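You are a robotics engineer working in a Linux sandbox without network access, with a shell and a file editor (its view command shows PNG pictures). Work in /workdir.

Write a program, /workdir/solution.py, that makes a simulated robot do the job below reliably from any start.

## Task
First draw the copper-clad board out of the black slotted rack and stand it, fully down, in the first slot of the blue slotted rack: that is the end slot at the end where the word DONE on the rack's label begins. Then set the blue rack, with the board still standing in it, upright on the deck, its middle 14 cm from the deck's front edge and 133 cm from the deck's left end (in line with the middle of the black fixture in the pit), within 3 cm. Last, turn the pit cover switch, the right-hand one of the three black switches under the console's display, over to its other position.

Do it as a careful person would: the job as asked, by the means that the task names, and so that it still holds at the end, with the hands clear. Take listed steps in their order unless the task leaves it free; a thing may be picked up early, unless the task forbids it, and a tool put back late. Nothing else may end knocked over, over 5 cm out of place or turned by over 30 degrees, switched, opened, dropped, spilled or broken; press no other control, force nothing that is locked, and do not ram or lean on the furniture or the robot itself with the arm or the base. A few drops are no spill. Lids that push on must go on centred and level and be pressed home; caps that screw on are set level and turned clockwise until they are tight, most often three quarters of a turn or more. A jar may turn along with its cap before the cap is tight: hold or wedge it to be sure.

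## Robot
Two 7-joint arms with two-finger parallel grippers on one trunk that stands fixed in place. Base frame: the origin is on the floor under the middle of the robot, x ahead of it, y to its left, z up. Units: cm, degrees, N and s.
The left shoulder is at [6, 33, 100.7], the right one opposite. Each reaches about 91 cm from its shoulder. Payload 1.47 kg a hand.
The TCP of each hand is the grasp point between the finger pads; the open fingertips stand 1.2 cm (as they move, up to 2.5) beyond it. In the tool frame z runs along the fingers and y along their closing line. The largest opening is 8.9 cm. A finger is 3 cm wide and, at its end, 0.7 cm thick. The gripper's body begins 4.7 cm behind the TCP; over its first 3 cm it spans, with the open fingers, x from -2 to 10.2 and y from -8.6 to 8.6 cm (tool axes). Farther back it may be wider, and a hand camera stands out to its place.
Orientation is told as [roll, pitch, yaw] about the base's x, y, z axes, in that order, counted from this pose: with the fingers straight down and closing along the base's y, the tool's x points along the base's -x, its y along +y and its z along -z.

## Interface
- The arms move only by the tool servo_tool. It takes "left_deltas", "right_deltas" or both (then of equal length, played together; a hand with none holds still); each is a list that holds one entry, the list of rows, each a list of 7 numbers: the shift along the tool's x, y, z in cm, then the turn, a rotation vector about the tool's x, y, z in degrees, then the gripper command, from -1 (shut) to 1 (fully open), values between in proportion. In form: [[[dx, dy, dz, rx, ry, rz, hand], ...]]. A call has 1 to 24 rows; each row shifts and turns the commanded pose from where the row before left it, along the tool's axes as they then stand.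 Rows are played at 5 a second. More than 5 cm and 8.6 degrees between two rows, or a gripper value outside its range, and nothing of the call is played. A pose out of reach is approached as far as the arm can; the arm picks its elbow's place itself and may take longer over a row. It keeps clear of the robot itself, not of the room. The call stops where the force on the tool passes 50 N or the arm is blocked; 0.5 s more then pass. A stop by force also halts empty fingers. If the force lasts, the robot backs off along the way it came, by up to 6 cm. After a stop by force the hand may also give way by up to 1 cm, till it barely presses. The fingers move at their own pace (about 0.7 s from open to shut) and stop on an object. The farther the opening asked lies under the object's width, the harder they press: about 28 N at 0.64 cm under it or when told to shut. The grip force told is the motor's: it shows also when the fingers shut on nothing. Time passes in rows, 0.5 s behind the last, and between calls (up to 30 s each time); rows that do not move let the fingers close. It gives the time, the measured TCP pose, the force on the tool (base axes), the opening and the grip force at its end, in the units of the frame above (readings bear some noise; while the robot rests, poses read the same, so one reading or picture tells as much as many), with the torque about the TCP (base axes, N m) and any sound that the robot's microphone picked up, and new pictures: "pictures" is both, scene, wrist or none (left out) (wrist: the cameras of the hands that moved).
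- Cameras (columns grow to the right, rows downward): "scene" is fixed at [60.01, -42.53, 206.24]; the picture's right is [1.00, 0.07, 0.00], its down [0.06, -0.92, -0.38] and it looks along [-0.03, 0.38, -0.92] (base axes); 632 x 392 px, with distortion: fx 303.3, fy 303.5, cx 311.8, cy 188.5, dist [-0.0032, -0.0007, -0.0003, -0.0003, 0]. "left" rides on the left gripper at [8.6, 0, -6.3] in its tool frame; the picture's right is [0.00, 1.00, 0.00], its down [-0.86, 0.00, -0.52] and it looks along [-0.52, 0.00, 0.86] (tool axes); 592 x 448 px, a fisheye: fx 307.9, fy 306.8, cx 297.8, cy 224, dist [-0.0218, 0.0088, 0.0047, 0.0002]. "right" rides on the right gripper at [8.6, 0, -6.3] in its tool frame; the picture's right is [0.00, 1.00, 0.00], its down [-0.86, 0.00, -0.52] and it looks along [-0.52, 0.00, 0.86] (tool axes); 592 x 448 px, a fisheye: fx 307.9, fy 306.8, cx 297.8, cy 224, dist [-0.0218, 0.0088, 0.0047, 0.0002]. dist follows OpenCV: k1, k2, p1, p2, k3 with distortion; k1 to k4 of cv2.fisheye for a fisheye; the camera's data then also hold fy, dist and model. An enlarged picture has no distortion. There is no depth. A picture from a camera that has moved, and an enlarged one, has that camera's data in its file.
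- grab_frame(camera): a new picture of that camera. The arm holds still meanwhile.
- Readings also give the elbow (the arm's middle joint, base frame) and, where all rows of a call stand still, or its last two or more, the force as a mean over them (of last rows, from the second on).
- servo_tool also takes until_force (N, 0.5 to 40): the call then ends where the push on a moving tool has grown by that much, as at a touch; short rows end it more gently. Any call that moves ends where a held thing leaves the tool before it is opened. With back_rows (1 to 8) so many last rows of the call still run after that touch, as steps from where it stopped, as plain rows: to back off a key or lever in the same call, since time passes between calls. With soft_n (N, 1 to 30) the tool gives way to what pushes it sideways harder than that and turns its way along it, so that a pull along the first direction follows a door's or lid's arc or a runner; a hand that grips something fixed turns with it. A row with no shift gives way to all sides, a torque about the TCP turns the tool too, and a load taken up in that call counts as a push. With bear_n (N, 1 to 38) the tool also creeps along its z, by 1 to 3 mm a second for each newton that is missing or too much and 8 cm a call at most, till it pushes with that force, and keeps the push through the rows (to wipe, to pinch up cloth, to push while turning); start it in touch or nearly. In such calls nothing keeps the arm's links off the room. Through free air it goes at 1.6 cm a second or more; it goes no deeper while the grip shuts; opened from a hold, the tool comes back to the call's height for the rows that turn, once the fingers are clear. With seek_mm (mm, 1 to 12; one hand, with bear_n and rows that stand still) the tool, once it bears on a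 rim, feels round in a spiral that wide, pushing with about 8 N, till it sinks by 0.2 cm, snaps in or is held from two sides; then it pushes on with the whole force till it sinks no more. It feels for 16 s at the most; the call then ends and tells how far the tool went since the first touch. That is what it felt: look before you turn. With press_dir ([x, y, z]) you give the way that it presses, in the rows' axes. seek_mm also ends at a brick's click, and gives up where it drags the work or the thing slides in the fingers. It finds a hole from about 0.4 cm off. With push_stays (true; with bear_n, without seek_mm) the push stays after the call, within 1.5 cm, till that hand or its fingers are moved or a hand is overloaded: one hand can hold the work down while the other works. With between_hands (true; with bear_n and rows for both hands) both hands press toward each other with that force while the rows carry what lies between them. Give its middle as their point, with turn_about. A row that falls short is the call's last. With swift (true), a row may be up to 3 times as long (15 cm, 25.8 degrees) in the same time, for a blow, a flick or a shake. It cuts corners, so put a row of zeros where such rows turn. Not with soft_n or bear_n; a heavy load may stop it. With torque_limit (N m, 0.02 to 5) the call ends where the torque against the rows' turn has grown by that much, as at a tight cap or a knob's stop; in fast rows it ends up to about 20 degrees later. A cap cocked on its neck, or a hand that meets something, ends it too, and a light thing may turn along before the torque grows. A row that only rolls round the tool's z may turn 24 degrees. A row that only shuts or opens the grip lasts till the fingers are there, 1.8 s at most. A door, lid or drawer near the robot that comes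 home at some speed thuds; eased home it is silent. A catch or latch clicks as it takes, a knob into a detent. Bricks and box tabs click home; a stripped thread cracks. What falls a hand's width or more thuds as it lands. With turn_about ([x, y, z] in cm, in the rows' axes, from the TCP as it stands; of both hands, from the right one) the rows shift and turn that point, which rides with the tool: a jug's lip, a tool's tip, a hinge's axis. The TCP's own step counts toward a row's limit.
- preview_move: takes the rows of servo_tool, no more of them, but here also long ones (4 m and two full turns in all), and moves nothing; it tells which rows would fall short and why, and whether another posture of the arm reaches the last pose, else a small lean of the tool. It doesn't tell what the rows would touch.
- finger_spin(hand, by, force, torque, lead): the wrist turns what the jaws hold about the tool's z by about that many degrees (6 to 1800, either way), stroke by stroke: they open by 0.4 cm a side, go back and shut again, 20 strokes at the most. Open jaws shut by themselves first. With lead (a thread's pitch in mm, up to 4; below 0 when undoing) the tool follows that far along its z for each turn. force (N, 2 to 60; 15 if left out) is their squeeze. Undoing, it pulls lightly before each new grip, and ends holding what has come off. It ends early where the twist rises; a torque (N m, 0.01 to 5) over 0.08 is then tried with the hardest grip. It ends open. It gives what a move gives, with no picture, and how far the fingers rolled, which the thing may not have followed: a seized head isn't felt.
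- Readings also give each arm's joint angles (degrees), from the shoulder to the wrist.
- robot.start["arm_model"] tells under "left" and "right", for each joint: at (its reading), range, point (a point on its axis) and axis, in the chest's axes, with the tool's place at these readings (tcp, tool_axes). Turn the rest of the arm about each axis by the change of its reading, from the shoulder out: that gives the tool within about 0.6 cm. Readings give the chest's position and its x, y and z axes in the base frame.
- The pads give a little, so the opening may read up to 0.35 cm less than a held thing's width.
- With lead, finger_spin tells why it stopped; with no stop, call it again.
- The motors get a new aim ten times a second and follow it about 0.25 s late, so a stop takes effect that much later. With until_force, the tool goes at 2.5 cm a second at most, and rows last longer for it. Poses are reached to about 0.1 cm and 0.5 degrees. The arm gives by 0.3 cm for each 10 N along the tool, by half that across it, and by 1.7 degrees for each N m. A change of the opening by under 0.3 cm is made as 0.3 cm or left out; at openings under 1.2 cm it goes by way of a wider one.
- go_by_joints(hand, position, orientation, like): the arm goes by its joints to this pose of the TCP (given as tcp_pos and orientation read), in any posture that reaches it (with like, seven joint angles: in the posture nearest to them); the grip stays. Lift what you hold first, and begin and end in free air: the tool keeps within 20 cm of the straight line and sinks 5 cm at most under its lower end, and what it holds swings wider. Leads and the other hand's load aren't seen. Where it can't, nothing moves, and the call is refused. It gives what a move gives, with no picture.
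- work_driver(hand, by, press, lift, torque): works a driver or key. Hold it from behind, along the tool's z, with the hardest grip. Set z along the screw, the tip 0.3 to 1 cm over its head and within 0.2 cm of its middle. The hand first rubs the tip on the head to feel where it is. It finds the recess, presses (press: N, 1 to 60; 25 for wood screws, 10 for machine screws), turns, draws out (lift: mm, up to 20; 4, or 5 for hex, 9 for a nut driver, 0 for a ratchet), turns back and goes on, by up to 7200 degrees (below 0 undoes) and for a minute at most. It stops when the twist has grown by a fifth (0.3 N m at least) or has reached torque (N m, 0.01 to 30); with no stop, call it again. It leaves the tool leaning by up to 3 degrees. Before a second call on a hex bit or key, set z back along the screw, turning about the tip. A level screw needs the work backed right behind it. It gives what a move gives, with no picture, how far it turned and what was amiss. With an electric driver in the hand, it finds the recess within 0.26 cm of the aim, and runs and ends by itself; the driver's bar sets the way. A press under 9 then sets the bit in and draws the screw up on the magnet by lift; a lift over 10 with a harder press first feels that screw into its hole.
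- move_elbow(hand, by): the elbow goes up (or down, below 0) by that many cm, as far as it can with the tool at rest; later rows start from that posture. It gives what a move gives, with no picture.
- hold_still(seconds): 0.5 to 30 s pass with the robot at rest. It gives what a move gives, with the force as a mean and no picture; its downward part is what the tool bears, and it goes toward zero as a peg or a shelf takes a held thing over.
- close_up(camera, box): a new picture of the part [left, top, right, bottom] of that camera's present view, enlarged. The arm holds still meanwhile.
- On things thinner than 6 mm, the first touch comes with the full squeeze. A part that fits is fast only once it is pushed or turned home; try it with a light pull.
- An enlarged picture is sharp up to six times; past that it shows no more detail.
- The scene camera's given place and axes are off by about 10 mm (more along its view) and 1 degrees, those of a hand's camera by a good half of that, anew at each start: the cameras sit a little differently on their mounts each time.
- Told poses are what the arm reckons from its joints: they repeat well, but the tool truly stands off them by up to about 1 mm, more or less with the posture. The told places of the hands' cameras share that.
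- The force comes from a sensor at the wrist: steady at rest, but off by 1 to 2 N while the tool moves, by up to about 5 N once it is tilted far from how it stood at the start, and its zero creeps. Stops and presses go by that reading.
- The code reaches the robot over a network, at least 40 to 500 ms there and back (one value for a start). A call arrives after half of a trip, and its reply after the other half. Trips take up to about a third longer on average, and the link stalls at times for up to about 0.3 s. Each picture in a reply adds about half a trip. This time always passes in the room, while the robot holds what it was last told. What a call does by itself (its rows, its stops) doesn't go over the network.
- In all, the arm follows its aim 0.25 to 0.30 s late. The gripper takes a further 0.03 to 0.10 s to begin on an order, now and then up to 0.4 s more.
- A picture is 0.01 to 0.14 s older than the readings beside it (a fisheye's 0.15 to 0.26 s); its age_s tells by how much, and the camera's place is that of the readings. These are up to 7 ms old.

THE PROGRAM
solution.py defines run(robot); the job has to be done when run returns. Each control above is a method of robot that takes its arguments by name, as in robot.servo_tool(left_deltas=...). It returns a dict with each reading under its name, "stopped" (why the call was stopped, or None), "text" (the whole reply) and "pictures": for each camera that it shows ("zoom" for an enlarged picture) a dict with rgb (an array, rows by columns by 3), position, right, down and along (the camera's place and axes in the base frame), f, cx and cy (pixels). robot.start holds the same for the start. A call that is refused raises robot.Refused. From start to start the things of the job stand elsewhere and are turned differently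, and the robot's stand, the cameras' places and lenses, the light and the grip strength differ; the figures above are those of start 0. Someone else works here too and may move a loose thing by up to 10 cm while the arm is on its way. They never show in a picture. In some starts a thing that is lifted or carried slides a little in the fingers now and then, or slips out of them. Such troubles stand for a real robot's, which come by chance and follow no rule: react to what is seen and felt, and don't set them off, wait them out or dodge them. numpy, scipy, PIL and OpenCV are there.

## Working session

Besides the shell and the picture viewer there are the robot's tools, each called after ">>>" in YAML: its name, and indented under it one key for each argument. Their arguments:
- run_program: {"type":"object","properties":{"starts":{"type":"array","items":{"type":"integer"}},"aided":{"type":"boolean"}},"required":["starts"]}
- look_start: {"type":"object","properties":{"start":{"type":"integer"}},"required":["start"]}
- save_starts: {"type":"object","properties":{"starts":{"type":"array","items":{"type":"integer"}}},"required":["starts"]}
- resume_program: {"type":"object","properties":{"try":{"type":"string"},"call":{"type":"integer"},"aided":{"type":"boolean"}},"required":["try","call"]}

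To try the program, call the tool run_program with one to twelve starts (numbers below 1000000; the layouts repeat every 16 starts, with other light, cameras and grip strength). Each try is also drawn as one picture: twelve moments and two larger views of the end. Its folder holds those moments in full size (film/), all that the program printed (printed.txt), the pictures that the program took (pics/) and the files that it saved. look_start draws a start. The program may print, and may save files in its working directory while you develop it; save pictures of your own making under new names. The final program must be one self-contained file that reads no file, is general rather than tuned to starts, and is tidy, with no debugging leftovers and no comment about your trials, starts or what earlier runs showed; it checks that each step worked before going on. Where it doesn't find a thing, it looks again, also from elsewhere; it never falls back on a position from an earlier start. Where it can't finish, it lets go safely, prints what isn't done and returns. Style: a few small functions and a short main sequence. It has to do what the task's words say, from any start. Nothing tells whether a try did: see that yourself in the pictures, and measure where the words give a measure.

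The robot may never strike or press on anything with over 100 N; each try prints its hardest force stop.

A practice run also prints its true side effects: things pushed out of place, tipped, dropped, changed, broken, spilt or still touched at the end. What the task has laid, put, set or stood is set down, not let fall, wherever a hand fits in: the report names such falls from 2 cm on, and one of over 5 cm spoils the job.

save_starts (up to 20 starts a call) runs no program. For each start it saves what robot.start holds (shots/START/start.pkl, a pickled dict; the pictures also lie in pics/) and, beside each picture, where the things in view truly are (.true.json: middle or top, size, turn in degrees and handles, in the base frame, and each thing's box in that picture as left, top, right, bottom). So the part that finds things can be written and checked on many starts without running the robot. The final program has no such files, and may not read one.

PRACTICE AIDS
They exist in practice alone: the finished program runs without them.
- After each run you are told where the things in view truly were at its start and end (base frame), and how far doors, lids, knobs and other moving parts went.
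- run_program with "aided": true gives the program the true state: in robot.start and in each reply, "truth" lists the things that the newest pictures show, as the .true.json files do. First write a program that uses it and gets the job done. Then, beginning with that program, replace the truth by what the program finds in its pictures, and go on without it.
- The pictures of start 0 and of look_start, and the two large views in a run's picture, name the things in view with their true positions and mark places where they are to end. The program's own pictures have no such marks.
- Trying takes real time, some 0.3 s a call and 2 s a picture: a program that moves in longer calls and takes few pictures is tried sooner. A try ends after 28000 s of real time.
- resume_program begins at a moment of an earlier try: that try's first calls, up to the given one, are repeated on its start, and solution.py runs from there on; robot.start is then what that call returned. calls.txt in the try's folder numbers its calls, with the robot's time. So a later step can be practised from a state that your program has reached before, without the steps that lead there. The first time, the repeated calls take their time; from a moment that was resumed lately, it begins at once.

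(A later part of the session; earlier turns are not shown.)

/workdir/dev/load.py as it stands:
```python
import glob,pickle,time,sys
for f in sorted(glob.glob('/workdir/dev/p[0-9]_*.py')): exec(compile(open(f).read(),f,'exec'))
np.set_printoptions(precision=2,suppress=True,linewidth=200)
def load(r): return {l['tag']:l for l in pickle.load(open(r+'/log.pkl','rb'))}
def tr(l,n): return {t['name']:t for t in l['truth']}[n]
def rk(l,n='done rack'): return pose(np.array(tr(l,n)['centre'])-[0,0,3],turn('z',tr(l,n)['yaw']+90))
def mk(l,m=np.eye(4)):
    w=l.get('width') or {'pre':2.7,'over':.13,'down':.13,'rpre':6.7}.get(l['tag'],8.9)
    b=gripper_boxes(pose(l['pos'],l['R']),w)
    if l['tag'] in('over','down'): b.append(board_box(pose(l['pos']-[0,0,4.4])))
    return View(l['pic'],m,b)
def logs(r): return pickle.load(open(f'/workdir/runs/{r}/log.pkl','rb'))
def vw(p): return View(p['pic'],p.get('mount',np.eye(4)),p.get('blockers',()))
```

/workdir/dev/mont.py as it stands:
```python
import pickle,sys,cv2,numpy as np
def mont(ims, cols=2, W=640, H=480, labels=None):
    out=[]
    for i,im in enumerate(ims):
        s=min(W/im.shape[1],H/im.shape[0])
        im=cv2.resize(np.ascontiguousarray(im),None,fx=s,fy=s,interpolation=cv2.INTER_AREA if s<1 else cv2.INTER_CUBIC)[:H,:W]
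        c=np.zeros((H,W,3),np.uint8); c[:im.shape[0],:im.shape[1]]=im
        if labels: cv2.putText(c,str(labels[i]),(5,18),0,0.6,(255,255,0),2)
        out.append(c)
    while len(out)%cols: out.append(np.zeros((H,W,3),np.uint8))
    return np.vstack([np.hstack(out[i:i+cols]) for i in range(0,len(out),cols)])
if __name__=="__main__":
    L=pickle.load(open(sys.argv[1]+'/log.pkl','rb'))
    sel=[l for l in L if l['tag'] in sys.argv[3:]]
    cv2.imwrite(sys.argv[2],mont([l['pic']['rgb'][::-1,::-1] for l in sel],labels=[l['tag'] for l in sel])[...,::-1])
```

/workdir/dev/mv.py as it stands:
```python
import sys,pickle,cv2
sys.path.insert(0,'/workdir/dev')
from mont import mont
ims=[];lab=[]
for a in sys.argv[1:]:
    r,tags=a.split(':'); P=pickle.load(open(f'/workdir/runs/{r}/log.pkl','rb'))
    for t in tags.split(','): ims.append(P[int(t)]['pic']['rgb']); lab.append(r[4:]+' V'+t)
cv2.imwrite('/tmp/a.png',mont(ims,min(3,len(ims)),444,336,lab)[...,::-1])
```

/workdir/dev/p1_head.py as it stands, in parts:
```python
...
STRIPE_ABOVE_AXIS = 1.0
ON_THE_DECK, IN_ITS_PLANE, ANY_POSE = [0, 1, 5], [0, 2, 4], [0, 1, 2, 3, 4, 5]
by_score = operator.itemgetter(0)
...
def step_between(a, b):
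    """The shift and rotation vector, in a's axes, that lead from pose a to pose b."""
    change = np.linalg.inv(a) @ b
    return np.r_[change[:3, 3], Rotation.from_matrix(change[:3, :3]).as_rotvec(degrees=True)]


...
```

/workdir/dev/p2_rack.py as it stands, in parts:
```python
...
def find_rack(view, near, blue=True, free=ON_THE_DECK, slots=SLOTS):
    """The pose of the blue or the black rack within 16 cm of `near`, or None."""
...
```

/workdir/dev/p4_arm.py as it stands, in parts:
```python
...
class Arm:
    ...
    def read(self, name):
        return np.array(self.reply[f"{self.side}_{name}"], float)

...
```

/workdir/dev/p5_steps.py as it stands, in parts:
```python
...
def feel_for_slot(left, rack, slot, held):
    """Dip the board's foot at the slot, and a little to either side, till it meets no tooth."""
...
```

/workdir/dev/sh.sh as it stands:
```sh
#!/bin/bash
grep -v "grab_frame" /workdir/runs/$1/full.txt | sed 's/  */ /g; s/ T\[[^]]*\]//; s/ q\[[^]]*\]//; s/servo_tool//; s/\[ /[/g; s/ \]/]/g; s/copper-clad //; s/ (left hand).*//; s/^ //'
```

>>> run_program:
  starts: [101,102,103,104,105,106,107,108,109,110,111,112]
  aided: true

```text
start 101: the program ran to its end; ended at 209 s after 89 calls; force stops 0; side effects: none; picture: runs/012_start101/film.png
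truly, at the start (base frame, cm): copper-clad board middle [55.0, 23.6, 93.7], turned -90.0 degrees; first slot of the done rack top [53.4, 1.1, 86.7], turned -90.0 degrees; done rack middle [53.4, -6.4, 89.0], turned -90.0 degrees; front deck top [45.0, -30.0, 86.0], turned -90.0 degrees; first cover switch middle [80.7, 5.0, 105.0], turned to 0.0 degrees (shut 0.0, open 60.0); waiting rack middle [55.0, 16.0, 89.0], turned -90.0 degrees
truly, at the end (base frame, cm): copper-clad board middle [45.8, -25.4, 93.7], turned 90.0 degrees; first slot of the done rack top [45.6, -25.4, 86.7], turned -90.0 degrees; done rack middle [45.5, -32.9, 89.0], turned -90.0 degrees; front deck top [45.0, -30.0, 86.0], turned -90.0 degrees; first cover switch middle [80.7, 5.0, 105.0], turned to 59.9 degrees (shut 0.0, open 60.0); first stop button middle [80.0, 4.5, 95.2], slid to 0.0 (shut 0.0, open 0.5); first vacuum switch middle [80.7, 15.0, 105.0], turned to 0.0 degrees (shut 0.0, open 60.0); first reset button middle [81.2, 11.0, 95.2], slid to -0.0 (shut 0.0, open 0.4); first start button middle [81.2, 17.0, 95.2], slid to -0.0 (shut 0.0, open 0.4); waiting rack middle [55.0, 16.0, 89.0], turned -90.0 degrees; first pattern switch middle [80.7, 25.0, 105.0], turned to 0.0 degrees (shut 0.0, open 60.0); first mains switch middle [80.7, 25.0, 95.2], turned to 90.0 degrees (shut 0.0, open 90.0); first pit shutter middle [72.0, -29.6, 85.7], slid to 19.98 (shut 20.0, open 0.0); first hood door middle [85.0, -32.6, 105.5], turned to 0.0 degrees (shut 0.0, open 110.0); first chuck fixture middle [72.2, -33.3, 77.8], slid to 0.0 (shut 0.0, open 32.3)
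truly, parts that move: first cover switch turns from 0 (shut) to 60 (open) degrees: 0 at the start, 0 to 60 on the way, 59.9 at the end; first filter cupboard latch turns from 0 (shut) to 90 (open) degrees: 0 at the start, 0 to 0 on the way, 0 at the end; first vacuum switch turns from 0 (shut) to 60 (open) degrees: 0 at the start, 0 to 0 on the way, 0 at the end; first pattern switch turns from 0 (shut) to 60 (open) degrees: 0 at the start, 0 to 0 on the way, 0 at the end; first stop button slides from 0 (shut) to 5 (open) mm: 0 at the start, 0 to 0 on the way, 0 at the end; first supply cupboard latch turns from 0 (shut) to 90 (open) degrees: 0 at the start, 0 to 0 on the way, 0 at the end; first reset button slides from 0 (shut) to 4 (open) mm: -0 at the start, -0 to -0 on the way, -0 at the end; first start button slides from 0 (shut) to 4 (open) mm: -0 at the start, -0 to -0 on the way, -0 at the end
The job is done.
{'n': 89, 'solve_mount': 2, 'line_up': 1, 'draw_up': 1, 'carry_rack': 1, 'read_switch': 2} 34

start 102: the program ran to its end; ended at 189 s after 95 calls; force stops 0; side effects: none; picture: runs/012_start102/film.png
truly, at the start (base frame, cm): copper-clad board middle [60.0, 23.6, 93.7], turned -90.0 degrees; first slot of the done rack top [57.1, -1.5, 86.7], turned -90.0 degrees; done rack middle [57.1, -9.0, 89.0], turned -90.0 degrees; front deck top [50.0, -30.0, 86.0], turned -90.0 degrees; first cover switch middle [85.7, 5.0, 105.0], turned to 0.0 degrees (shut 0.0, open 60.0); first supply cupboard latch middle [39.3, -5.0, 79.1], turned to 0.0 degrees (shut 0.0, open 90.0); waiting rack middle [60.0, 16.0, 89.0], turned -90.0 degrees
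truly, at the end (base frame, cm): copper-clad board middle [50.6, -25.4, 93.7], turned -90.0 degrees; first slot of the done rack top [50.6, -25.5, 86.7], turned -90.0 degrees; done rack middle [50.6, -33.0, 89.0], turned -90.0 degrees; front deck top [50.0, -30.0, 86.0], turned -90.0 degrees; first cover switch middle [85.7, 5.0, 105.0], turned to 59.9 degrees (shut 0.0, open 60.0); first stop button middle [85.0, 4.5, 95.2], slid to 0.0 (shut 0.0, open 0.5); first vacuum switch middle [85.7, 15.0, 105.0], turned to 0.0 degrees (shut 0.0, open 60.0); first reset button middle [86.2, 11.0, 95.2], slid to -0.0 (shut 0.0, open 0.4); first start button middle [86.2, 17.0, 95.2], slid to -0.0 (shut 0.0, open 0.4); waiting rack middle [60.0, 16.0, 89.0], turned -90.0 degrees; first pattern switch middle [85.7, 25.0, 105.0], turned to 0.0 degrees (shut 0.0, open 60.0); first mains switch middle [85.7, 25.0, 95.2], turned to 90.0 degrees (shut 0.0, open 90.0); first pit shutter middle [77.0, -29.6, 85.7], slid to 19.98 (shut 20.0, open 0.0); first hood door middle [90.0, -32.6, 105.5], turned to 0.0 degrees (shut 0.0, open 110.0); first chuck fixture middle [77.2, -33.3, 77.8], slid to 0.0 (shut 0.0, open 32.3)
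truly, parts that move: first cover switch turns from 0 (shut) to 60 (open) degrees: 0 at the start, 0 to 60 on the way, 59.9 at the end; first supply cupboard latch turns from 0 (shut) to 90 (open) degrees: 0 at the start, 0 to 0 on the way, 0 at the end; first filter cupboard latch turns from 0 (shut) to 90 (open) degrees: 0 at the start, 0 to 0 on the way, 0 at the end; first stop button slides from 0 (shut) to 5 (open) mm: 0 at the start, 0 to 0 on the way, 0 at the end; first vacuum switch turns from 0 (shut) to 60 (open) degrees: 0 at the start, 0 to 0 on the way, 0 at the end; first reset button slides from 0 (shut) to 4 (open) mm: -0 at the start, -0 to -0 on the way, -0 at the end; first start button slides from 0 (shut) to 4 (open) mm: -0 at the start, -0 to -0 on the way, -0 at the end; first pattern switch turns from 0 (shut) to 60 (open) degrees: 0 at the start, 0 to 0 on the way, 0 at the end
The job is done.
{'n': 95, 'solve_mount': 2, 'line_up': 1, 'draw_up': 1, 'carry_rack': 1, 'read_switch': 2} 35

start 103: the program ran to its end; ended at 207 s after 104 calls; force stops 0; side effects: none; picture: runs/012_start103/film.png
truly, at the start (base frame, cm): copper-clad board middle [60.0, 28.6, 93.7], turned -90.0 degrees; first slot of the done rack top [57.8, 6.1, 86.7], turned -90.0 degrees; done rack middle [57.8, -1.4, 89.0], turned -90.0 degrees; front deck top [50.0, -25.0, 86.0], turned -90.0 degrees; first cover switch middle [85.7, 10.0, 105.0], turned to 0.0 degrees (shut 0.0, open 60.0)
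truly, at the end (base frame, cm): copper-clad board middle [50.8, -20.6, 93.7], turned 91.0 degrees; first slot of the done rack top [50.9, -20.6, 86.7], turned -89.0 degrees; done rack middle [51.0, -28.1, 89.0], turned -89.0 degrees; front deck top [50.0, -25.0, 86.0], turned -90.0 degrees; first cover switch middle [85.7, 10.0, 105.0], turned to 60.0 degrees (shut 0.0, open 60.0); first stop button middle [85.0, 9.5, 95.2], slid to 0.0 (shut 0.0, open 0.5); first vacuum switch middle [85.7, 20.0, 105.0], turned to 0.0 degrees (shut 0.0, open 60.0); first reset button middle [86.2, 16.0, 95.2], slid to -0.0 (shut 0.0, open 0.4); first start button middle [86.2, 22.0, 95.2], slid to -0.0 (shut 0.0, open 0.4); waiting rack middle [60.0, 21.0, 89.0], turned -90.0 degrees; first pattern switch middle [85.7, 30.0, 105.0], turned to 0.0 degrees (shut 0.0, open 60.0); first mains switch middle [85.7, 30.0, 95.2], turned to 90.0 degrees (shut 0.0, open 90.0); first pit shutter middle [77.0, -24.6, 85.7], slid to 19.98 (shut 20.0, open 0.0); first hood door middle [90.0, -27.6, 105.5], turned to 0.0 degrees (shut 0.0, open 110.0); first chuck fixture middle [77.2, -28.3, 77.8], slid to 0.0 (shut 0.0, open 32.3)
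truly, parts that move: first cover switch turns from 0 (shut) to 60 (open) degrees: 0 at the start, 0 to 60 on the way, 60 at the end; first filter cupboard latch turns from 0 (shut) to 90 (open) degrees: 0 at the start, 0 to 0 on the way, 0 at the end; first stop button slides from 0 (shut) to 5 (open) mm: 0 at the start, 0 to 0 on the way, 0 at the end; first vacuum switch turns from 0 (shut) to 60 (open) degrees: 0 at the start, 0 to 0 on the way, 0 at the end; first supply cupboard latch turns from 0 (shut) to 90 (open) degrees: 0 at the start, 0 to 0 on the way, 0 at the end; first reset button slides from 0 (shut) to 4 (open) mm: -0 at the start, -0 to -0 on the way, -0 at the end; first start button slides from 0 (shut) to 4 (open) mm: -0 at the start, -0 to -0 on the way, -0 at the end; first pattern switch turns from 0 (shut) to 60 (open) degrees: 0 at the start, 0 to 0 on the way, 0 at the end
The job is done.
{'n': 104, 'solve_mount': 2, 'line_up': 1, 'draw_up': 2, 'carry_rack': 1, 'read_switch': 2} 40

start 104: the program ran to its end; ended at 219 s after 92 calls; force stops 0; side effects: none; picture: runs/012_start104/film.png
truly, at the start (base frame, cm): copper-clad board middle [55.0, 18.6, 93.7], turned -90.0 degrees; first slot of the done rack top [51.3, -3.0, 86.7], turned -90.0 degrees; done rack middle [51.3, -10.5, 89.0], turned -90.0 degrees; front deck top [45.0, -35.0, 86.0], turned -90.0 degrees; first cover switch middle [80.7, 0.0, 105.0], turned to 0.0 degrees (shut 0.0, open 60.0); waiting rack middle [55.0, 11.0, 89.0], turned -90.0 degrees
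truly, at the end (base frame, cm): copper-clad board middle [46.3, -30.6, 93.7], turned 91.0 degrees; first slot of the done rack top [46.2, -30.5, 86.7], turned -90.0 degrees; done rack middle [46.2, -38.0, 89.0], turned -90.0 degrees; front deck top [45.0, -35.0, 86.0], turned -90.0 degrees; first cover switch middle [80.7, 0.0, 105.0], turned to 60.0 degrees (shut 0.0, open 60.0); first stop button middle [80.0, -0.5, 95.2], slid to 0.0 (shut 0.0, open 0.5); first vacuum switch middle [80.7, 10.0, 105.0], turned to 0.0 degrees (shut 0.0, open 60.0); first reset button middle [81.2, 6.0, 95.2], slid to -0.0 (shut 0.0, open 0.4); first start button middle [81.2, 12.0, 95.2], slid to -0.0 (shut 0.0, open 0.4); waiting rack middle [55.0, 11.0, 89.0], turned -90.0 degrees; first pattern switch middle [80.7, 20.0, 105.0], turned to 0.0 degrees (shut 0.0, open 60.0); first mains switch middle [80.7, 20.0, 95.2], turned to 90.0 degrees (shut 0.0, open 90.0); first pit shutter middle [72.0, -34.6, 85.7], slid to 19.98 (shut 20.0, open 0.0); first hood door middle [85.0, -37.6, 105.5], turned to 0.0 degrees (shut 0.0, open 110.0); first chuck fixture middle [72.2, -38.3, 77.8], slid to 0.0 (shut 0.0, open 32.3)
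truly, parts that move: first cover switch turns from 0 (shut) to 60 (open) degrees: 0 at the start, 0 to 60 on the way, 60 at the end; first filter cupboard latch turns from 0 (shut) to 90 (open) degrees: 0 at the start, 0 to 0 on the way, 0 at the end; first vacuum switch turns from 0 (shut) to 60 (open) degrees: 0 at the start, 0 to 0 on the way, 0 at the end; first pattern switch turns from 0 (shut) to 60 (open) degrees: 0 at the start, 0 to 0 on the way, 0 at the end; first supply cupboard latch turns from 0 (shut) to 90 (open) degrees: 0 at the start, 0 to 0 on the way, 0 at the end; first stop button slides from 0 (shut) to 5 (open) mm: 0 at the start, 0 to 0 on the way, 0 at the end; first reset button slides from 0 (shut) to 4 (open) mm: -0 at the start, -0 to -0 on the way, -0 at the end; first start button slides from 0 (shut) to 4 (open) mm: -0 at the start, -0 to -0 on the way, -0 at the end
The job is done.
{'n': 92, 'solve_mount': 2, 'line_up': 1, 'draw_up': 1, 'carry_rack': 1, 'read_switch': 2} 34

start 105: the program ran to its end; ended at 221 s after 90 calls; force stops 0; side effects: none; picture: runs/012_start105/film.png
truly, at the start (base frame, cm): copper-clad board middle [60.0, 23.6, 93.7], turned -90.0 degrees; first slot of the done rack top [55.4, -0.4, 86.7], turned -90.0 degrees; done rack middle [55.4, -7.9, 89.0], turned -90.0 degrees; front deck top [50.0, -30.0, 86.0], turned -90.0 degrees; first cover switch middle [85.7, 5.0, 105.0], turned to 0.0 degrees (shut 0.0, open 60.0); first supply cupboard latch middle [39.3, -5.0, 79.1], turned to 0.0 degrees (shut 0.0, open 90.0)
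truly, at the end (base frame, cm): copper-clad board middle [50.9, -26.0, 93.7], turned 91.0 degrees; first slot of the done rack top [50.9, -25.9, 86.7], turned -89.0 degrees; done rack middle [50.9, -33.4, 89.0], turned -89.0 degrees; front deck top [50.0, -30.0, 86.0], turned -90.0 degrees; first cover switch middle [85.7, 5.0, 105.0], turned to 59.9 degrees (shut 0.0, open 60.0); first stop button middle [85.0, 4.5, 95.2], slid to 0.0 (shut 0.0, open 0.5); first vacuum switch middle [85.7, 15.0, 105.0], turned to 0.0 degrees (shut 0.0, open 60.0); first reset button middle [86.2, 11.0, 95.2], slid to -0.0 (shut 0.0, open 0.4); first start button middle [86.2, 17.0, 95.2], slid to -0.0 (shut 0.0, open 0.4); waiting rack middle [60.0, 16.0, 89.0], turned -90.0 degrees; first pattern switch middle [85.7, 25.0, 105.0], turned to 0.0 degrees (shut 0.0, open 60.0); first mains switch middle [85.7, 25.0, 95.2], turned to 90.0 degrees (shut 0.0, open 90.0); first pit shutter middle [77.0, -29.6, 85.7], slid to 19.98 (shut 20.0, open 0.0); first hood door middle [90.0, -32.6, 105.5], turned to 0.0 degrees (shut 0.0, open 110.0); first chuck fixture middle [77.2, -33.3, 77.8], slid to 0.0 (shut 0.0, open 32.3)
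truly, parts that move: first cover switch turns from 0 (shut) to 60 (open) degrees: 0 at the start, 0 to 59.9 on the way, 59.9 at the end; first supply cupboard latch turns from 0 (shut) to 90 (open) degrees: 0 at the start, 0 to 0 on the way, 0 at the end; first filter cupboard latch turns from 0 (shut) to 90 (open) degrees: 0 at the start, 0 to 0 on the way, 0 at the end; first stop button slides from 0 (shut) to 5 (open) mm: 0 at the start, 0 to 0 on the way, 0 at the end; first vacuum switch turns from 0 (shut) to 60 (open) degrees: 0 at the start, 0 to 0 on the way, 0 at the end; first reset button slides from 0 (shut) to 4 (open) mm: -0 at the start, -0 to -0 on the way, -0 at the end; first start button slides from 0 (shut) to 4 (open) mm: -0 at the start, -0 to -0 on the way, -0 at the end; first pattern switch turns from 0 (shut) to 60 (open) degrees: 0 at the start, 0 to 0 on the way, 0 at the end
The job is done.
{'n': 90, 'solve_mount': 2, 'line_up': 1, 'draw_up': 1, 'carry_rack': 1, 'read_switch': 2} 34

start 106: the program ran to its end; ended at 198 s after 89 calls; force stops 0; side effects: none; picture: runs/012_start106/film.png
truly, at the start (base frame, cm): copper-clad board middle [60.0, 18.6, 93.7], turned -90.0 degrees; first slot of the done rack top [55.7, -12.2, 86.7], turned -90.0 degrees; done rack middle [55.7, -19.7, 89.0], turned -90.0 degrees; front deck top [50.0, -35.0, 86.0], turned -90.0 degrees; first cover switch middle [85.7, 0.0, 105.0], turned to 0.0 degrees (shut 0.0, open 60.0)
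truly, at the end (base frame, cm): copper-clad board middle [50.8, -30.5, 93.7], turned 90.0 degrees; first slot of the done rack top [50.7, -30.4, 86.7], turned -90.0 degrees; done rack middle [50.7, -37.9, 89.0], turned -90.0 degrees; front deck top [50.0, -35.0, 86.0], turned -90.0 degrees; first cover switch middle [85.7, 0.0, 105.0], turned to 60.0 degrees (shut 0.0, open 60.0); first stop button middle [85.0, -0.5, 95.2], slid to 0.0 (shut 0.0, open 0.5); first vacuum switch middle [85.7, 10.0, 105.0], turned to 0.0 degrees (shut 0.0, open 60.0); first reset button middle [86.2, 6.0, 95.2], slid to -0.0 (shut 0.0, open 0.4); first start button middle [86.2, 12.0, 95.2], slid to -0.0 (shut 0.0, open 0.4); waiting rack middle [60.0, 11.0, 89.0], turned -90.0 degrees; first pattern switch middle [85.7, 20.0, 105.0], turned to 0.0 degrees (shut 0.0, open 60.0); first mains switch middle [85.7, 20.0, 95.2], turned to 90.0 degrees (shut 0.0, open 90.0); first pit shutter middle [77.0, -34.6, 85.7], slid to 19.98 (shut 20.0, open 0.0); first hood door middle [90.0, -37.6, 105.5], turned to 0.0 degrees (shut 0.0, open 110.0); first chuck fixture middle [77.2, -38.3, 77.8], slid to 0.0 (shut 0.0, open 32.3)
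truly, parts that move: first cover switch turns from 0 (shut) to 60 (open) degrees: 0 at the start, 0 to 60 on the way, 60 at the end; first filter cupboard latch turns from 0 (shut) to 90 (open) degrees: 0 at the start, 0 to 0 on the way, 0 at the end; first supply cupboard latch turns from 0 (shut) to 90 (open) degrees: 0 at the start, 0 to 0 on the way, 0 at the end; first stop button slides from 0 (shut) to 5 (open) mm: 0 at the start, 0 to 0 on the way, 0 at the end; first vacuum switch turns from 0 (shut) to 60 (open) degrees: 0 at the start, 0 to 0 on the way, 0 at the end; first reset button slides from 0 (shut) to 4 (open) mm: -0 at the start, -0 to -0 on the way, -0 at the end; first chuck fixture slides from 0 (shut) to 323 (open) mm: 0 at the start, 0 to 0 on the way, 0 at the end; first hood door turns from 0 (shut) to 110 (open) degrees: 0 at the start, 0 to 0 on the way, 0 at the end
The job is done.
{'n': 89, 'solve_mount': 2, 'line_up': 1, 'draw_up': 1, 'carry_rack': 1, 'read_switch': 2} 34

start 107: the program ran to its end; ended at 186 s after 89 calls; force stops 0; side effects: none; picture: runs/012_start107/film.png
truly, at the start (base frame, cm): copper-clad board middle [55.0, 18.6, 93.7], turned -90.0 degrees; first slot of the done rack top [52.7, -12.1, 86.7], turned -90.0 degrees; done rack middle [52.7, -19.6, 89.0], turned -90.0 degrees; front deck top [45.0, -35.0, 86.0], turned -90.0 degrees; first cover switch middle [80.7, 0.0, 105.0], turned to 0.0 degrees (shut 0.0, open 60.0); waiting rack middle [55.0, 11.0, 89.0], turned -90.0 degrees
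truly, at the end (base frame, cm): copper-clad board middle [45.7, -30.4, 93.7], turned 90.0 degrees; first slot of the done rack top [45.6, -30.2, 86.7], turned -90.0 degrees; done rack middle [45.6, -37.7, 89.0], turned -90.0 degrees; front deck top [45.0, -35.0, 86.0], turned -90.0 degrees; first cover switch middle [80.7, 0.0, 105.0], turned to 60.0 degrees (shut 0.0, open 60.0); first stop button middle [80.0, -0.5, 95.2], slid to 0.0 (shut 0.0, open 0.5); first vacuum switch middle [80.7, 10.0, 105.0], turned to 0.0 degrees (shut 0.0, open 60.0); first reset button middle [81.2, 6.0, 95.2], slid to -0.0 (shut 0.0, open 0.4); first start button middle [81.2, 12.0, 95.2], slid to -0.0 (shut 0.0, open 0.4); waiting rack middle [55.0, 11.0, 89.0], turned -90.0 degrees; first pattern switch middle [80.7, 20.0, 105.0], turned to 0.0 degrees (shut 0.0, open 60.0); first mains switch middle [80.7, 20.0, 95.2], turned to 90.0 degrees (shut 0.0, open 90.0); first pit shutter middle [72.0, -34.6, 85.7], slid to 19.98 (shut 20.0, open 0.0); first hood door middle [85.1, -37.6, 105.5], turned to 0.0 degrees (shut 0.0, open 110.0); first chuck fixture middle [72.2, -38.3, 77.8], slid to 0.0 (shut 0.0, open 32.3)
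truly, parts that move: first cover switch turns from 0 (shut) to 60 (open) degrees: 0 at the start, 0 to 60 on the way, 60 at the end; first filter cupboard latch turns from 0 (shut) to 90 (open) degrees: 0 at the start, 0 to 0 on the way, 0 at the end; first vacuum switch turns from 0 (shut) to 60 (open) degrees: 0 at the start, 0 to 0 on the way, 0 at the end; first pattern switch turns from 0 (shut) to 60 (open) degrees: 0 at the start, 0 to 0 on the way, 0 at the end; first supply cupboard latch turns from 0 (shut) to 90 (open) degrees: 0 at the start, 0 to 0 on the way, 0 at the end; first stop button slides from 0 (shut) to 5 (open) mm: 0 at the start, 0 to 0 on the way, 0 at the end; first reset button slides from 0 (shut) to 4 (open) mm: -0 at the start, -0 to -0 on the way, -0 at the end; first chuck fixture slides from 0 (shut) to 323 (open) mm: 0 at the start, 0 to 0 on the way, 0 at the end
The job is done.
{'n': 89, 'solve_mount': 2, 'line_up': 1, 'draw_up': 1, 'carry_rack': 1, 'read_switch': 2} 34

start 108: the program ran to its end; ended at 188 s after 90 calls; force stops 0; side effects: none; picture: runs/012_start108/film.png
truly, at the start (base frame, cm): copper-clad board middle [55.0, 28.6, 93.7], turned -90.0 degrees; first slot of the done rack top [51.9, 6.2, 86.7], turned -90.0 degrees; done rack middle [51.9, -1.3, 89.0], turned -90.0 degrees; front deck top [45.0, -25.0, 86.0], turned -90.0 degrees; first cover switch middle [80.7, 10.0, 105.0], turned to 0.0 degrees (shut 0.0, open 60.0); waiting rack middle [55.0, 21.0, 89.0], turned -90.0 degrees
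truly, at the end (base frame, cm): copper-clad board middle [45.3, -20.6, 93.7], turned -90.0 degrees; first slot of the done rack top [45.3, -20.8, 86.7], turned -90.0 degrees; done rack middle [45.2, -28.3, 89.0], turned -90.0 degrees; front deck top [45.0, -25.0, 86.0], turned -90.0 degrees; first cover switch middle [80.7, 10.0, 105.0], turned to 60.0 degrees (shut 0.0, open 60.0); first stop button middle [80.0, 9.5, 95.2], slid to 0.0 (shut 0.0, open 0.5); first vacuum switch middle [80.7, 20.0, 105.0], turned to 0.0 degrees (shut 0.0, open 60.0); first reset button middle [81.2, 16.0, 95.2], slid to -0.0 (shut 0.0, open 0.4); first start button middle [81.2, 22.0, 95.2], slid to -0.0 (shut 0.0, open 0.4); waiting rack middle [55.0, 21.0, 89.0], turned -90.0 degrees; first pattern switch middle [80.7, 30.0, 105.0], turned to 0.0 degrees (shut 0.0, open 60.0); first mains switch middle [80.7, 30.0, 95.2], turned to 90.0 degrees (shut 0.0, open 90.0); first pit shutter middle [72.0, -24.6, 85.7], slid to 19.98 (shut 20.0, open 0.0); first hood door middle [85.0, -27.6, 105.5], turned to 0.0 degrees (shut 0.0, open 110.0); first chuck fixture middle [72.2, -28.3, 77.8], slid to 0.0 (shut 0.0, open 32.3)
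truly, parts that move: first cover switch turns from 0 (shut) to 60 (open) degrees: 0 at the start, 0 to 60 on the way, 60 at the end; first filter cupboard latch turns from 0 (shut) to 90 (open) degrees: 0 at the start, 0 to 0 on the way, 0 at the end; first vacuum switch turns from 0 (shut) to 60 (open) degrees: 0 at the start, 0 to 0 on the way, 0 at the end; first pattern switch turns from 0 (shut) to 60 (open) degrees: 0 at the start, 0 to 0 on the way, 0 at the end; first supply cupboard latch turns from 0 (shut) to 90 (open) degrees: 0 at the start, 0 to 0 on the way, 0 at the end; first stop button slides from 0 (shut) to 5 (open) mm: 0 at the start, 0 to 0 on the way, 0 at the end; first reset button slides from 0 (shut) to 4 (open) mm: -0 at the start, -0 to -0 on the way, -0 at the end; first start button slides from 0 (shut) to 4 (open) mm: -0 at the start, -0 to -0 on the way, -0 at the end
The job is done.
{'n': 90, 'solve_mount': 2, 'line_up': 1, 'draw_up': 1, 'carry_rack': 1, 'read_switch': 2} 34

start 109: the program ran to its end; ended at 191 s after 93 calls; force stops 0; side effects: none; picture: runs/012_start109/film.png
truly, at the start (base frame, cm): copper-clad board middle [60.0, 23.6, 93.7], turned -90.0 degrees; first slot of the done rack top [55.7, 1.8, 86.7], turned -90.0 degrees; done rack middle [55.7, -5.7, 89.0], turned -90.0 degrees; front deck top [50.0, -30.0, 86.0], turned -90.0 degrees; first cover switch middle [85.7, 5.0, 105.0], turned to 0.0 degrees (shut 0.0, open 60.0); waiting rack middle [60.0, 16.0, 89.0], turned -90.0 degrees
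truly, at the end (base frame, cm): copper-clad board middle [49.9, -25.8, 93.7], turned 90.0 degrees; first slot of the done rack top [50.1, -25.7, 86.7], turned -90.0 degrees; done rack middle [50.2, -33.2, 89.0], turned -90.0 degrees; front deck top [50.0, -30.0, 86.0], turned -90.0 degrees; first cover switch middle [85.7, 5.0, 105.0], turned to 60.0 degrees (shut 0.0, open 60.0); first stop button middle [85.0, 4.5, 95.2], slid to 0.0 (shut 0.0, open 0.5); first vacuum switch middle [85.7, 15.0, 105.0], turned to 0.0 degrees (shut 0.0, open 60.0); first reset button middle [86.2, 11.0, 95.2], slid to -0.0 (shut 0.0, open 0.4); first start button middle [86.2, 17.0, 95.2], slid to -0.0 (shut 0.0, open 0.4); waiting rack middle [60.0, 16.0, 89.0], turned -90.0 degrees; first pattern switch middle [85.7, 25.0, 105.0], turned to 0.0 degrees (shut 0.0, open 60.0); first mains switch middle [85.7, 25.0, 95.2], turned to 90.0 degrees (shut 0.0, open 90.0); first pit shutter middle [77.0, -29.6, 85.7], slid to 19.98 (shut 20.0, open 0.0); first hood door middle [90.0, -32.6, 105.5], turned to 0.0 degrees (shut 0.0, open 110.0)
truly, parts that move: first cover switch turns from 0 (shut) to 60 (open) degrees: 0 at the start, 0 to 60 on the way, 60 at the end; first filter cupboard latch turns from 0 (shut) to 90 (open) degrees: 0 at the start, 0 to 0 on the way, 0 at the end; first supply cupboard latch turns from 0 (shut) to 90 (open) degrees: 0 at the start, 0 to 0 on the way, 0 at the end; first stop button slides from 0 (shut) to 5 (open) mm: 0 at the start, 0 to 0 on the way, 0 at the end; first vacuum switch turns from 0 (shut) to 60 (open) degrees: 0 at the start, 0 to 0 on the way, 0 at the end; first reset button slides from 0 (shut) to 4 (open) mm: -0 at the start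, -0 to -0 on the way, -0 at the end; first start button slides from 0 (shut) to 4 (open) mm: -0 at the start, -0 to -0 on the way, -0 at the end; first pattern switch turns from 0 (shut) to 60 (open) degrees: 0 at the start, 0 to 0 on the way, 0 at the end
The job is done.
{'n': 93, 'solve_mount': 2, 'line_up': 1, 'draw_up': 1, 'carry_rack': 1, 'read_switch': 2} 34

start 110: the program ran to its end; ended at 196 s after 95 calls; force stops 0; side effects: none; picture: runs/012_start110/film.png
truly, at the start (base frame, cm): copper-clad board middle [60.0, 23.6, 93.7], turned -90.0 degrees; first slot of the done rack top [54.3, -9.7, 86.7], turned -90.0 degrees; done rack middle [54.3, -17.2, 89.0], turned -90.0 degrees; front deck top [50.0, -30.0, 86.0], turned -90.0 degrees; first cover switch middle [85.7, 5.0, 105.0], turned to 0.0 degrees (shut 0.0, open 60.0); waiting rack middle [60.0, 16.0, 89.0], turned -90.0 degrees; first supply cupboard latch middle [39.3, -5.0, 79.1], turned to 0.0 degrees (shut 0.0, open 90.0)
truly, at the end (base frame, cm): copper-clad board middle [50.8, -25.6, 93.7], turned 90.0 degrees; first slot of the done rack top [50.7, -25.4, 86.7], turned -90.0 degrees; done rack middle [50.8, -32.9, 89.0], turned -90.0 degrees; front deck top [50.0, -30.0, 86.0], turned -90.0 degrees; first cover switch middle [85.7, 5.0, 105.0], turned to 60.0 degrees (shut 0.0, open 60.0); first stop button middle [85.0, 4.5, 95.2], slid to 0.0 (shut 0.0, open 0.5); first vacuum switch middle [85.7, 15.0, 105.0], turned to 0.0 degrees (shut 0.0, open 60.0); first reset button middle [86.2, 11.0, 95.2], slid to -0.0 (shut 0.0, open 0.4); first start button middle [86.2, 17.0, 95.2], slid to -0.0 (shut 0.0, open 0.4); waiting rack middle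 [60.0, 16.0, 89.0], turned -90.0 degrees; first pattern switch middle [85.7, 25.0, 105.0], turned to 0.0 degrees (shut 0.0, open 60.0); first mains switch middle [85.7, 25.0, 95.2], turned to 90.0 degrees (shut 0.0, open 90.0); first pit shutter middle [77.0, -29.6, 85.7], slid to 19.98 (shut 20.0, open 0.0); first hood door middle [90.0, -32.6, 105.5], turned to 0.0 degrees (shut 0.0, open 110.0); first chuck fixture middle [77.2, -33.3, 77.8], slid to 0.0 (shut 0.0, open 32.3)
truly, parts that move: first cover switch turns from 0 (shut) to 60 (open) degrees: 0 at the start, 0 to 60 on the way, 60 at the end; first supply cupboard latch turns from 0 (shut) to 90 (open) degrees: 0 at the start, 0 to 0 on the way, 0 at the end; first filter cupboard latch turns from 0 (shut) to 90 (open) degrees: 0 at the start, 0 to 0 on the way, 0 at the end; first stop button slides from 0 (shut) to 5 (open) mm: 0 at the start, 0 to 0 on the way, 0 at the end; first chuck fixture slides from 0 (shut) to 323 (open) mm: 0 at the start, 0 to 0 on the way, 0 at the end; first hood door turns from 0 (shut) to 110 (open) degrees: 0 at the start, 0 to 0 on the way, 0 at the end; first reset button slides from 0 (shut) to 4 (open) mm: -0 at the start, -0 to -0 on the way, -0 at the end; first vacuum switch turns from 0 (shut) to 60 (open) degrees: 0 at the start, 0 to 0 on the way, 0 at the end
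The job is done.
{'n': 95, 'solve_mount': 2, 'line_up': 1, 'draw_up': 1, 'carry_rack': 1, 'read_switch': 2} 36

start 111: the program ran to its end; ended at 173 s after 73 calls; force stops 0; side effects: none; picture: runs/012_start111/film.png
truly, at the start (base frame, cm): copper-clad board middle [60.0, 18.6, 93.7], turned -90.0 degrees; first slot of the done rack top [56.7, -6.4, 86.7], turned -90.0 degrees; done rack middle [56.7, -13.9, 89.0], turned -90.0 degrees; front deck top [50.0, -35.0, 86.0], turned -90.0 degrees; first cover switch middle [85.7, 0.0, 105.0], turned to 0.0 degrees (shut 0.0, open 60.0); waiting rack middle [60.0, 11.0, 89.0], turned -90.0 degrees; first supply cupboard latch middle [39.3, -10.0, 79.1], turned to 0.0 degrees (shut 0.0, open 90.0)
truly, at the end (base frame, cm): copper-clad board middle [51.0, -30.9, 93.7], turned -90.0 degrees; first slot of the done rack top [51.0, -31.0, 86.7], turned -90.0 degrees; done rack middle [51.0, -38.5, 89.0], turned -90.0 degrees; front deck top [50.0, -35.0, 86.0], turned -90.0 degrees; first cover switch middle [85.7, 0.0, 105.0], turned to 0.0 degrees (shut 0.0, open 60.0); waiting rack middle [60.0, 11.0, 89.0], turned -90.0 degrees; first pattern switch middle [85.7, 20.0, 105.0], turned to 0.0 degrees (shut 0.0, open 60.0); first vacuum switch middle [85.7, 10.0, 105.0], turned to 0.0 degrees (shut 0.0, open 60.0); first pit shutter middle [77.0, -54.6, 85.7], slid to 0.0 (shut 20.0, open 0.0); first mains switch middle [85.7, 20.0, 95.2], turned to 90.0 degrees (shut 0.0, open 90.0); first start button middle [86.2, 12.0, 95.2], slid to -0.0 (shut 0.0, open 0.4); first reset button middle [86.2, 6.0, 95.2], slid to -0.0 (shut 0.0, open 0.4); first hood door middle [90.0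, -37.6, 105.5], turned to 0.0 degrees (shut 0.0, open 110.0); first stop button middle [85.0, -0.5, 95.2], slid to 0.0 (shut 0.0, open 0.5)
truly, parts that move: first cover switch turns from 0 (shut) to 60 (open) degrees: 0 at the start, 0 to 0 on the way, 0 at the end; first supply cupboard latch turns from 0 (shut) to 90 (open) degrees: 0 at the start, 0 to 0 on the way, 0 at the end; first filter cupboard latch turns from 0 (shut) to 90 (open) degrees: 0 at the start, 0 to 0 on the way, 0 at the end; first stop button slides from 0 (shut) to 5 (open) mm: 0 at the start, 0 to 0 on the way, 0 at the end; first vacuum switch turns from 0 (shut) to 60 (open) degrees: 0 at the start, 0 to 0 on the way, 0 at the end; first reset button slides from 0 (shut) to 4 (open) mm: -0 at the start, -0 to -0 on the way, -0 at the end; first start button slides from 0 (shut) to 4 (open) mm: -0 at the start, -0 to -0 on the way, -0 at the end; first pattern switch turns from 0 (shut) to 60 (open) degrees: 0 at the start, 0 to 0 on the way, 0 at the end
Not done: place the blue rack, turn the pit cover switch (the board no longer stands in the blue rack).
{'n': 73, 'solve_mount': 2, 'line_up': 1, 'draw_up': 1, 'carry_rack': 1, 'read_switch': None} 26

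start 112: the program ran to its end; ended at 126 s after 61 calls; force stops 0; side effects: none; picture: runs/012_start112/film.png
truly, at the start (base frame, cm): copper-clad board middle [65.0, 23.6, 93.7], turned -90.0 degrees; first slot of the done rack top [60.5, 0.2, 86.7], turned -90.0 degrees; done rack middle [60.5, -7.3, 89.0], turned -90.0 degrees; front deck top [55.0, -30.0, 86.0], turned -90.0 degrees; first cover switch middle [90.7, 5.0, 105.0], turned to 0.0 degrees (shut 0.0, open 60.0); first supply cupboard latch middle [44.3, -5.0, 79.1], turned to 0.0 degrees (shut 0.0, open 90.0)
truly, at the end (base frame, cm): copper-clad board middle [60.5, 0.1, 93.7], turned 90.0 degrees; first slot of the done rack top [60.5, 0.2, 86.7], turned -90.0 degrees; done rack middle [60.5, -7.3, 89.0], turned -90.0 degrees; front deck top [55.0, -30.0, 86.0], turned -90.0 degrees; first cover switch middle [90.7, 5.0, 105.0], turned to 0.0 degrees (shut 0.0, open 60.0); waiting rack middle [65.0, 16.0, 89.0], turned -90.0 degrees; first pattern switch middle [90.7, 25.0, 105.0], turned to 0.0 degrees (shut 0.0, open 60.0); first supply cupboard latch middle [44.3, -5.0, 79.1], turned to 0.0 degrees (shut 0.0, open 90.0); first vacuum switch middle [90.7, 15.0, 105.0], turned to 0.0 degrees (shut 0.0, open 60.0); first mains switch middle [90.7, 25.0, 95.2], turned to 90.0 degrees (shut 0.0, open 90.0); first filter cupboard latch middle [44.3, -40.5, 79.1], turned to 0.0 degrees (shut 0.0, open 90.0); first start button middle [91.2, 17.0, 95.2], slid to -0.0 (shut 0.0, open 0.4); first reset button middle [91.2, 11.0, 95.2], slid to -0.0 (shut 0.0, open 0.4); first stop button middle [90.0, 4.5, 95.2], slid to 0.0 (shut 0.0, open 0.5)
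truly, parts that move: first cover switch turns from 0 (shut) to 60 (open) degrees: 0 at the start, 0 to 0 on the way, 0 at the end; first supply cupboard latch turns from 0 (shut) to 90 (open) degrees: 0 at the start, 0 to 0 on the way, 0 at the end; first filter cupboard latch turns from 0 (shut) to 90 (open) degrees: 0 at the start, 0 to 0 on the way, 0 at the end; first stop button slides from 0 (shut) to 5 (open) mm: 0 at the start, 0 to 0 on the way, 0 at the end; first vacuum switch turns from 0 (shut) to 60 (open) degrees: 0 at the start, 0 to 0 on the way, 0 at the end; first reset button slides from 0 (shut) to 4 (open) mm: -0 at the start, -0 to -0 on the way, -0 at the end; first start button slides from 0 (shut) to 4 (open) mm: -0 at the start, -0 to -0 on the way, -0 at the end; first pattern switch turns from 0 (shut) to 60 (open) degrees: 0 at the start, 0 to 0 on the way, 0 at the end
Not done: place the blue rack, turn the pit cover switch (the blue rack is not where it was seen).
{'n': 61, 'solve_mount': 2, 'line_up': 1, 'draw_up': 1, 'carry_rack': None, 'read_switch': None} 26
```

```bash
cd /workdir; for s in 111 112; do dev/sh.sh 012_start$s | grep "^=" | tail -5 | cut -c1-120; done; cat > dev/stat.py <<'E'
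import sys,re,glob,numpy as np
for r in sorted(sum((glob.glob(f'/workdir/runs/{a}*') for a in sys.argv[1:]),[])):
    t=open(r+'/full.txt').read()
    sh=[float(x) for x in re.findall(r'= find_rack V\d+ -> .* ([\d.]+)\n',t)]
    face=[(float(a),float(b)) for a,b in re.findall(r'= fit_board_face .*\(([-\d.]+), ([\d.]+)\)',t)]
    taps=sum(x.count('STOP') for x in re.findall(r'> feel_for_slot.*?= feel_for_slot',t,re.S))
    F=max(np.linalg.norm([float(x) for x in f.split()]) for f in re.findall(r' F\[(.*?)\]',t))
    print(r.split('start')[1],'None',len(re.findall(r'= (?:find|fit|board|switch|glimpse).*-> None',t)),'rack',sorted(sh)[:4],'face',np.min(face,0) if face else '','cal',re.findall(r'solve_mount.*, ([\d.]+)\)',t),'miss',taps,'stops',t.count('STOP'),'F%.0f'%F,'reach',t.count('reach'))
E
python3 dev/stat.py 012; python3 dev/mv.py 012_start111:24,25 012_start112:22
```

```text
= carry_rack -> P[50.93 -38.07 85.69 0. 0. 0.2] 
= find_rack V23 -> None 0.747
= find_rack V24 -> P[50.97 -38.39 85.79 0. 0. 0.16] 0.875
= fit_board_face V25 -> P[50.94 -30.89 93.8 0. 0.19 0.16] (0.210, 0.812)
= is_seated -> False 
= board_slot V21 -> 7.500 (0.976, 7.300, 0.415)
= find_rack V22 -> None 0.670
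= find_rack V23 -> None 0.722
= find_rack V24 -> None 0.717
= find_rack V25 -> None 0.706
101 None 0 rack [0.771, 0.869, 0.914, 0.928] face [0.186 0.812] cal ['0.181', '0.249'] miss 0 stops 1 F7 reach 0
102 None 0 rack [0.765, 0.902, 0.919, 0.925] face [0.175 0.703] cal ['0.228', '0.283'] miss 0 stops 1 F7 reach 0
103 None 2 rack [0.646, 0.728, 0.767, 0.776] face [0.162 0.609] cal ['0.213', '0.310'] miss 1 stops 3 F7 reach 0
104 None 0 rack [0.773, 0.776, 0.926, 0.935] face [0.177 0.797] cal ['0.311', '0.252'] miss 1 stops 2 F7 reach 0
105 None 0 rack [0.778, 0.82, 0.924, 0.933] face [0.162 0.625] cal ['0.248', '0.236'] miss 0 stops 1 F7 reach 0
106 None 0 rack [0.795, 0.816, 0.923, 0.925] face [0.179 0.641] cal ['0.216', '0.263'] miss 0 stops 1 F8 reach 0
107 None 0 rack [0.756, 0.922, 0.925, 0.926] face [0.171 0.609] cal ['0.175', '0.293'] miss 0 stops 1 F7 reach 0
108 None 0 rack [0.771, 0.781, 0.911, 0.951] face [0.17  0.766] cal ['0.337', '0.290'] miss 0 stops 1 F7 reach 0
109 None 0 rack [0.769, 0.844, 0.879, 0.886] face [0.176 0.688] cal ['0.194', '0.265'] miss 1 stops 2 F7 reach 0
110 None 0 rack [0.809, 0.809, 0.903, 0.936] face [0.179 0.625] cal ['0.206', '0.301'] miss 0 stops 1 F7 reach 0
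111 None 2 rack [0.727, 0.747, 0.767, 0.778] face [0.172 0.688] cal ['0.233', '0.190'] miss 0 stops 1 F7 reach 0
112 None 4 rack [0.67, 0.706, 0.717, 0.722] face [0.173 0.672] cal ['0.213', '0.258'] miss 0 stops 1 F2 reach 0
```

View /tmp/a.png

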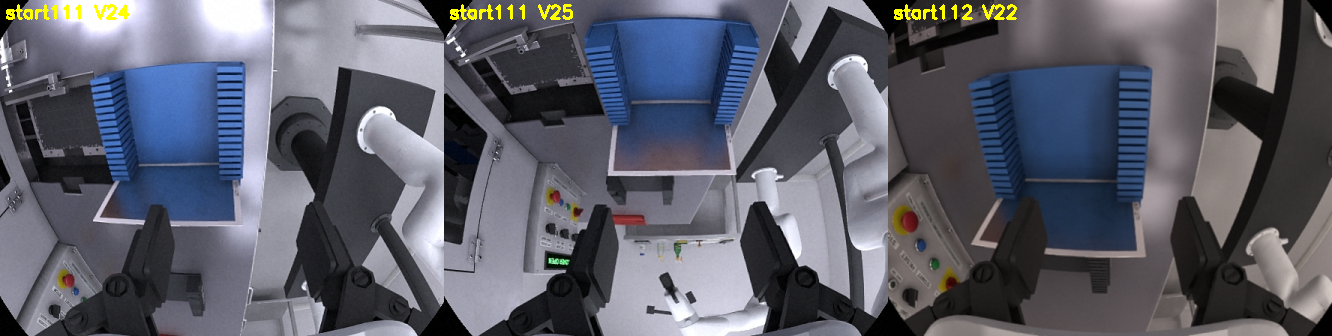

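```bash
cd /workdir && for s in 103 111 112; do dev/sh.sh 012_start$s | grep "= calibrate" | cut -c1-70; done; dev/sh.sh 012_start103 | sed -n '/> insert_board/,/> feel_for/p' | grep -v "^>\|= watch" | cut -c1-150
sed -i 's/ON_THE_DECK, IN_ITS_PLANE, ANY_POSE = \[0, 1, 5\]/UPRIGHT, IN_ITS_PLANE, ANY_POSE = [0, 1, 2, 5]/; s/ON_THE_DECK/UPRIGHT/g' dev/p[0-9]_*.py
cat > dev/t15.py <<'E'
exec(open('/workdir/dev/load.py').read())
for r in sys.argv[1:]:
    P=logs(r); print(r,end='')
    for i,p in enumerate(P):
        for name,a,kw in p.get('calls',[])[:1]:
            if name!='find_rack' or 'free' in kw: continue
            v=vw(p)
            s=find_rack(v,*a,**kw); T=rk(p,'done rack' if kw.get('blue',True) else 'waiting rack')
            print(' ',i,None if s is None else step_between(T,s)[[0,1,2,5]],'%.2f'%v.share,end=';')
    print()
E
python3 dev/t15.py 012_start{103,109} > /tmp/o1 & python3 dev/t15.py 012_start{111,112}; wait; cat /tmp/o1
```

```text
= calibrate -> (P[57.82 -1.31 85.99 0. 0. 0.2], (V3, V4, V5, V6, V7)) 
= calibrate -> (P[57.63 -1.43 86.19 0. 0. -0.74], (V9, V10, V11, V12))
= calibrate -> (P[56.76 -13.92 85.79 0. 0. 0.06], (V3, V4, V5, V6, V7)
= calibrate -> (P[56.6 -13.89 86.06 0. 0. -0.21], (V9, V10, V11, V12))
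= calibrate -> (P[60.49 -7.33 85.82 0. 0. 0.02], (V3, V4, V5, V6, V7))
= calibrate -> (P[60.41 -7.27 86.18 0. 0. 0.11], (V9, V10, V11, V12)) 
#36  left t=77.2 [59.91 28.51 104.27] [-0.2 24.6 -179.7] F[0. 0.3 -1.7] w0.13 
TRUE board [60. 28.5 100.2 4.5 0.]
= fit_board_face V15 -> P[60.26 28.52 100.43 0.18 0.38 0.38] (0.233, 0.953)
= draw_up -> P[-1.28 0. 3.64 180. -24.98 -0.] 
#38  left t=83.5 [58.48 16.79 103.79] [-0.2 24.6 179.9] F[0. 0.1 -1.7] w0.13 2.5
TRUE board [58.6 16.8 99.1 4.5 0.]
#39  left t=88.7 [57.29 6.58 103.49] [-0.6 24.5 179.1] F[-0.1 0.1 -1.6] w0.13 2.5 STOP stopped in row 23
TRUE board [57.4 6.6 98.9 4.55 0.]
TRUE done rack [57.8 -2. 89. 0. -8.8]
#40  left t=90.0 [57.3 6.58 103.98] [-0.6 24.5 179.1] F[-0.1 0. -1.6] w0.13 
TRUE board [57.5 6.6 99.3 4.55 0.]
= fit_board_face V16 -> P[57.46 6.62 99.61 0.55 -0.64 -0.66] (0.258, 0.938)
#42  left t=92.5 [57.35 6.6 104.62] [-0.6 24.5 179.1] F[-0.1 0.1 -1.6] w0.13 
TRUE board [57.5 6.7 100. 4.55 0.]
= fit_board_face V17 -> P[57.76 6.64 100.39 0.55 0.19 -0.65] (0.263, 0.625)
= draw_up -> P[-1.38 0. 4.02 180. -24.69 -0.] 
#44  left t=94.6 [57.32 6.08 104.12] [0. 24.7 179.4] F[-0.3 0.2 -1.6] w0.13 2.5
TRUE board [57.5 6.1 99.4 4.5 0.]
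TRUE board [57.5 6.1 99.5 4.5 0.]
= find_rack V18 -> P[57.89 -1.96 85.99 0. 0. 1.94] 0.915
= fit_board_edge V18 -> P[57.74 6.19 99.89 -0. -0.01 -0.37] (1.000, [0.11 0.23])
= fit_board_face V19 -> P[57.56 6.19 99.65 -0. -1.03 -0.37] (0.236, 0.781)
#47  left t=99.0 [57.52 5.43 104.38] [0. 23.7 -178.3] F[-0.1 0.1 -1.4] w0.13 2.5
TRUE board [57.6 5.4 99.7 4.5 0.]
= find_rack V20 -> P[57.87 -1.91 85.99 0. 0. 1.91] 0.952
= fit_board_edge V20 -> P[57.68 5.58 99.91 0. -0.03 1.95] (1.000, [0.04 0.02])
= fit_board_face V21 -> P[57.64 5.58 99.92 0. -0.09 1.95] (0.243, 0.891)
= line_up -> (P[57.87 -1.91 85.99 0. 0. 1.91], P[-1.68 -0.15 4.13 -179.89 -23.61 -0.27]) 
012_start111  13 [ 0.07 -0.04 -0.19  0.06] 0.78;  14 [ 0.05 -0.07 -0.18  0.1 ] 0.75;  16 [ 0.07 -0.02 -0.18  0.12] 0.96;  18 [ 0.07 -0.01 -0.16  0.17] 0.96;  21 [-0.11  0.03  0.06 -0.21] 0.99;  22 [-0.11  0.01  0.11 -0.17] 0.97;  23 [-0.08  0.02  0.04  0.18] 0.99;  24 [-0.08  0.02  0.06  0.15] 0.99;
012_start112  13 [ 0.02 -0.06 -0.12  0.  ] 0.79;  14 [-0.04 -0.06 -0.18  0.05] 0.82;  17 [ 0.01 -0.05 -0.18  0.07] 0.94;  19 [-0.   -0.05 -0.15  0.06] 0.97;  22 [-0.1   0.01  0.17  0.07] 0.97;  23 [-0.13  0.04  0.2   0.11] 0.93;  24 [-0.09  0.14  0.18  0.2 ] 0.93;  25 [-0.19  0.08  0.24  0.16] 0.92;
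012_start103  13 [-0.    0.05  0.    0.21] 0.77;  14 [ 0.03  0.02 -0.01  0.31] 0.80;  18 [ 0.09  0.07  0.07 -0.07] 0.93;  20 [ 0.08  0.11  0.03 -0.1 ] 0.97;  22 [ 0.08  0.07  0.03 -0.05] 0.96;  25 [-0.2  -0.01  0.2  -1.05] 0.97;  26 [-0.12  0.07  0.34 -0.77] 0.99;  27 [-0.14  0.07  0.37 -0.74] 0.97;  28 [-0.22  0.1   0.31 -0.73] 0.96;
012_start109  13 [-0.05  0.16  0.01  0.17] 0.76;  14 [-0.11  0.07 -0.01  0.16] 0.84;  16 [-0.05  0.13  0.01  0.22] 0.96;  18 [-0.06  0.13  0.01  0.18] 0.95;  21 [-0.15 -0.06  0.16 -0.31] 0.97;  22 [-0.2   0.01  0.2  -0.02] 0.98;
```

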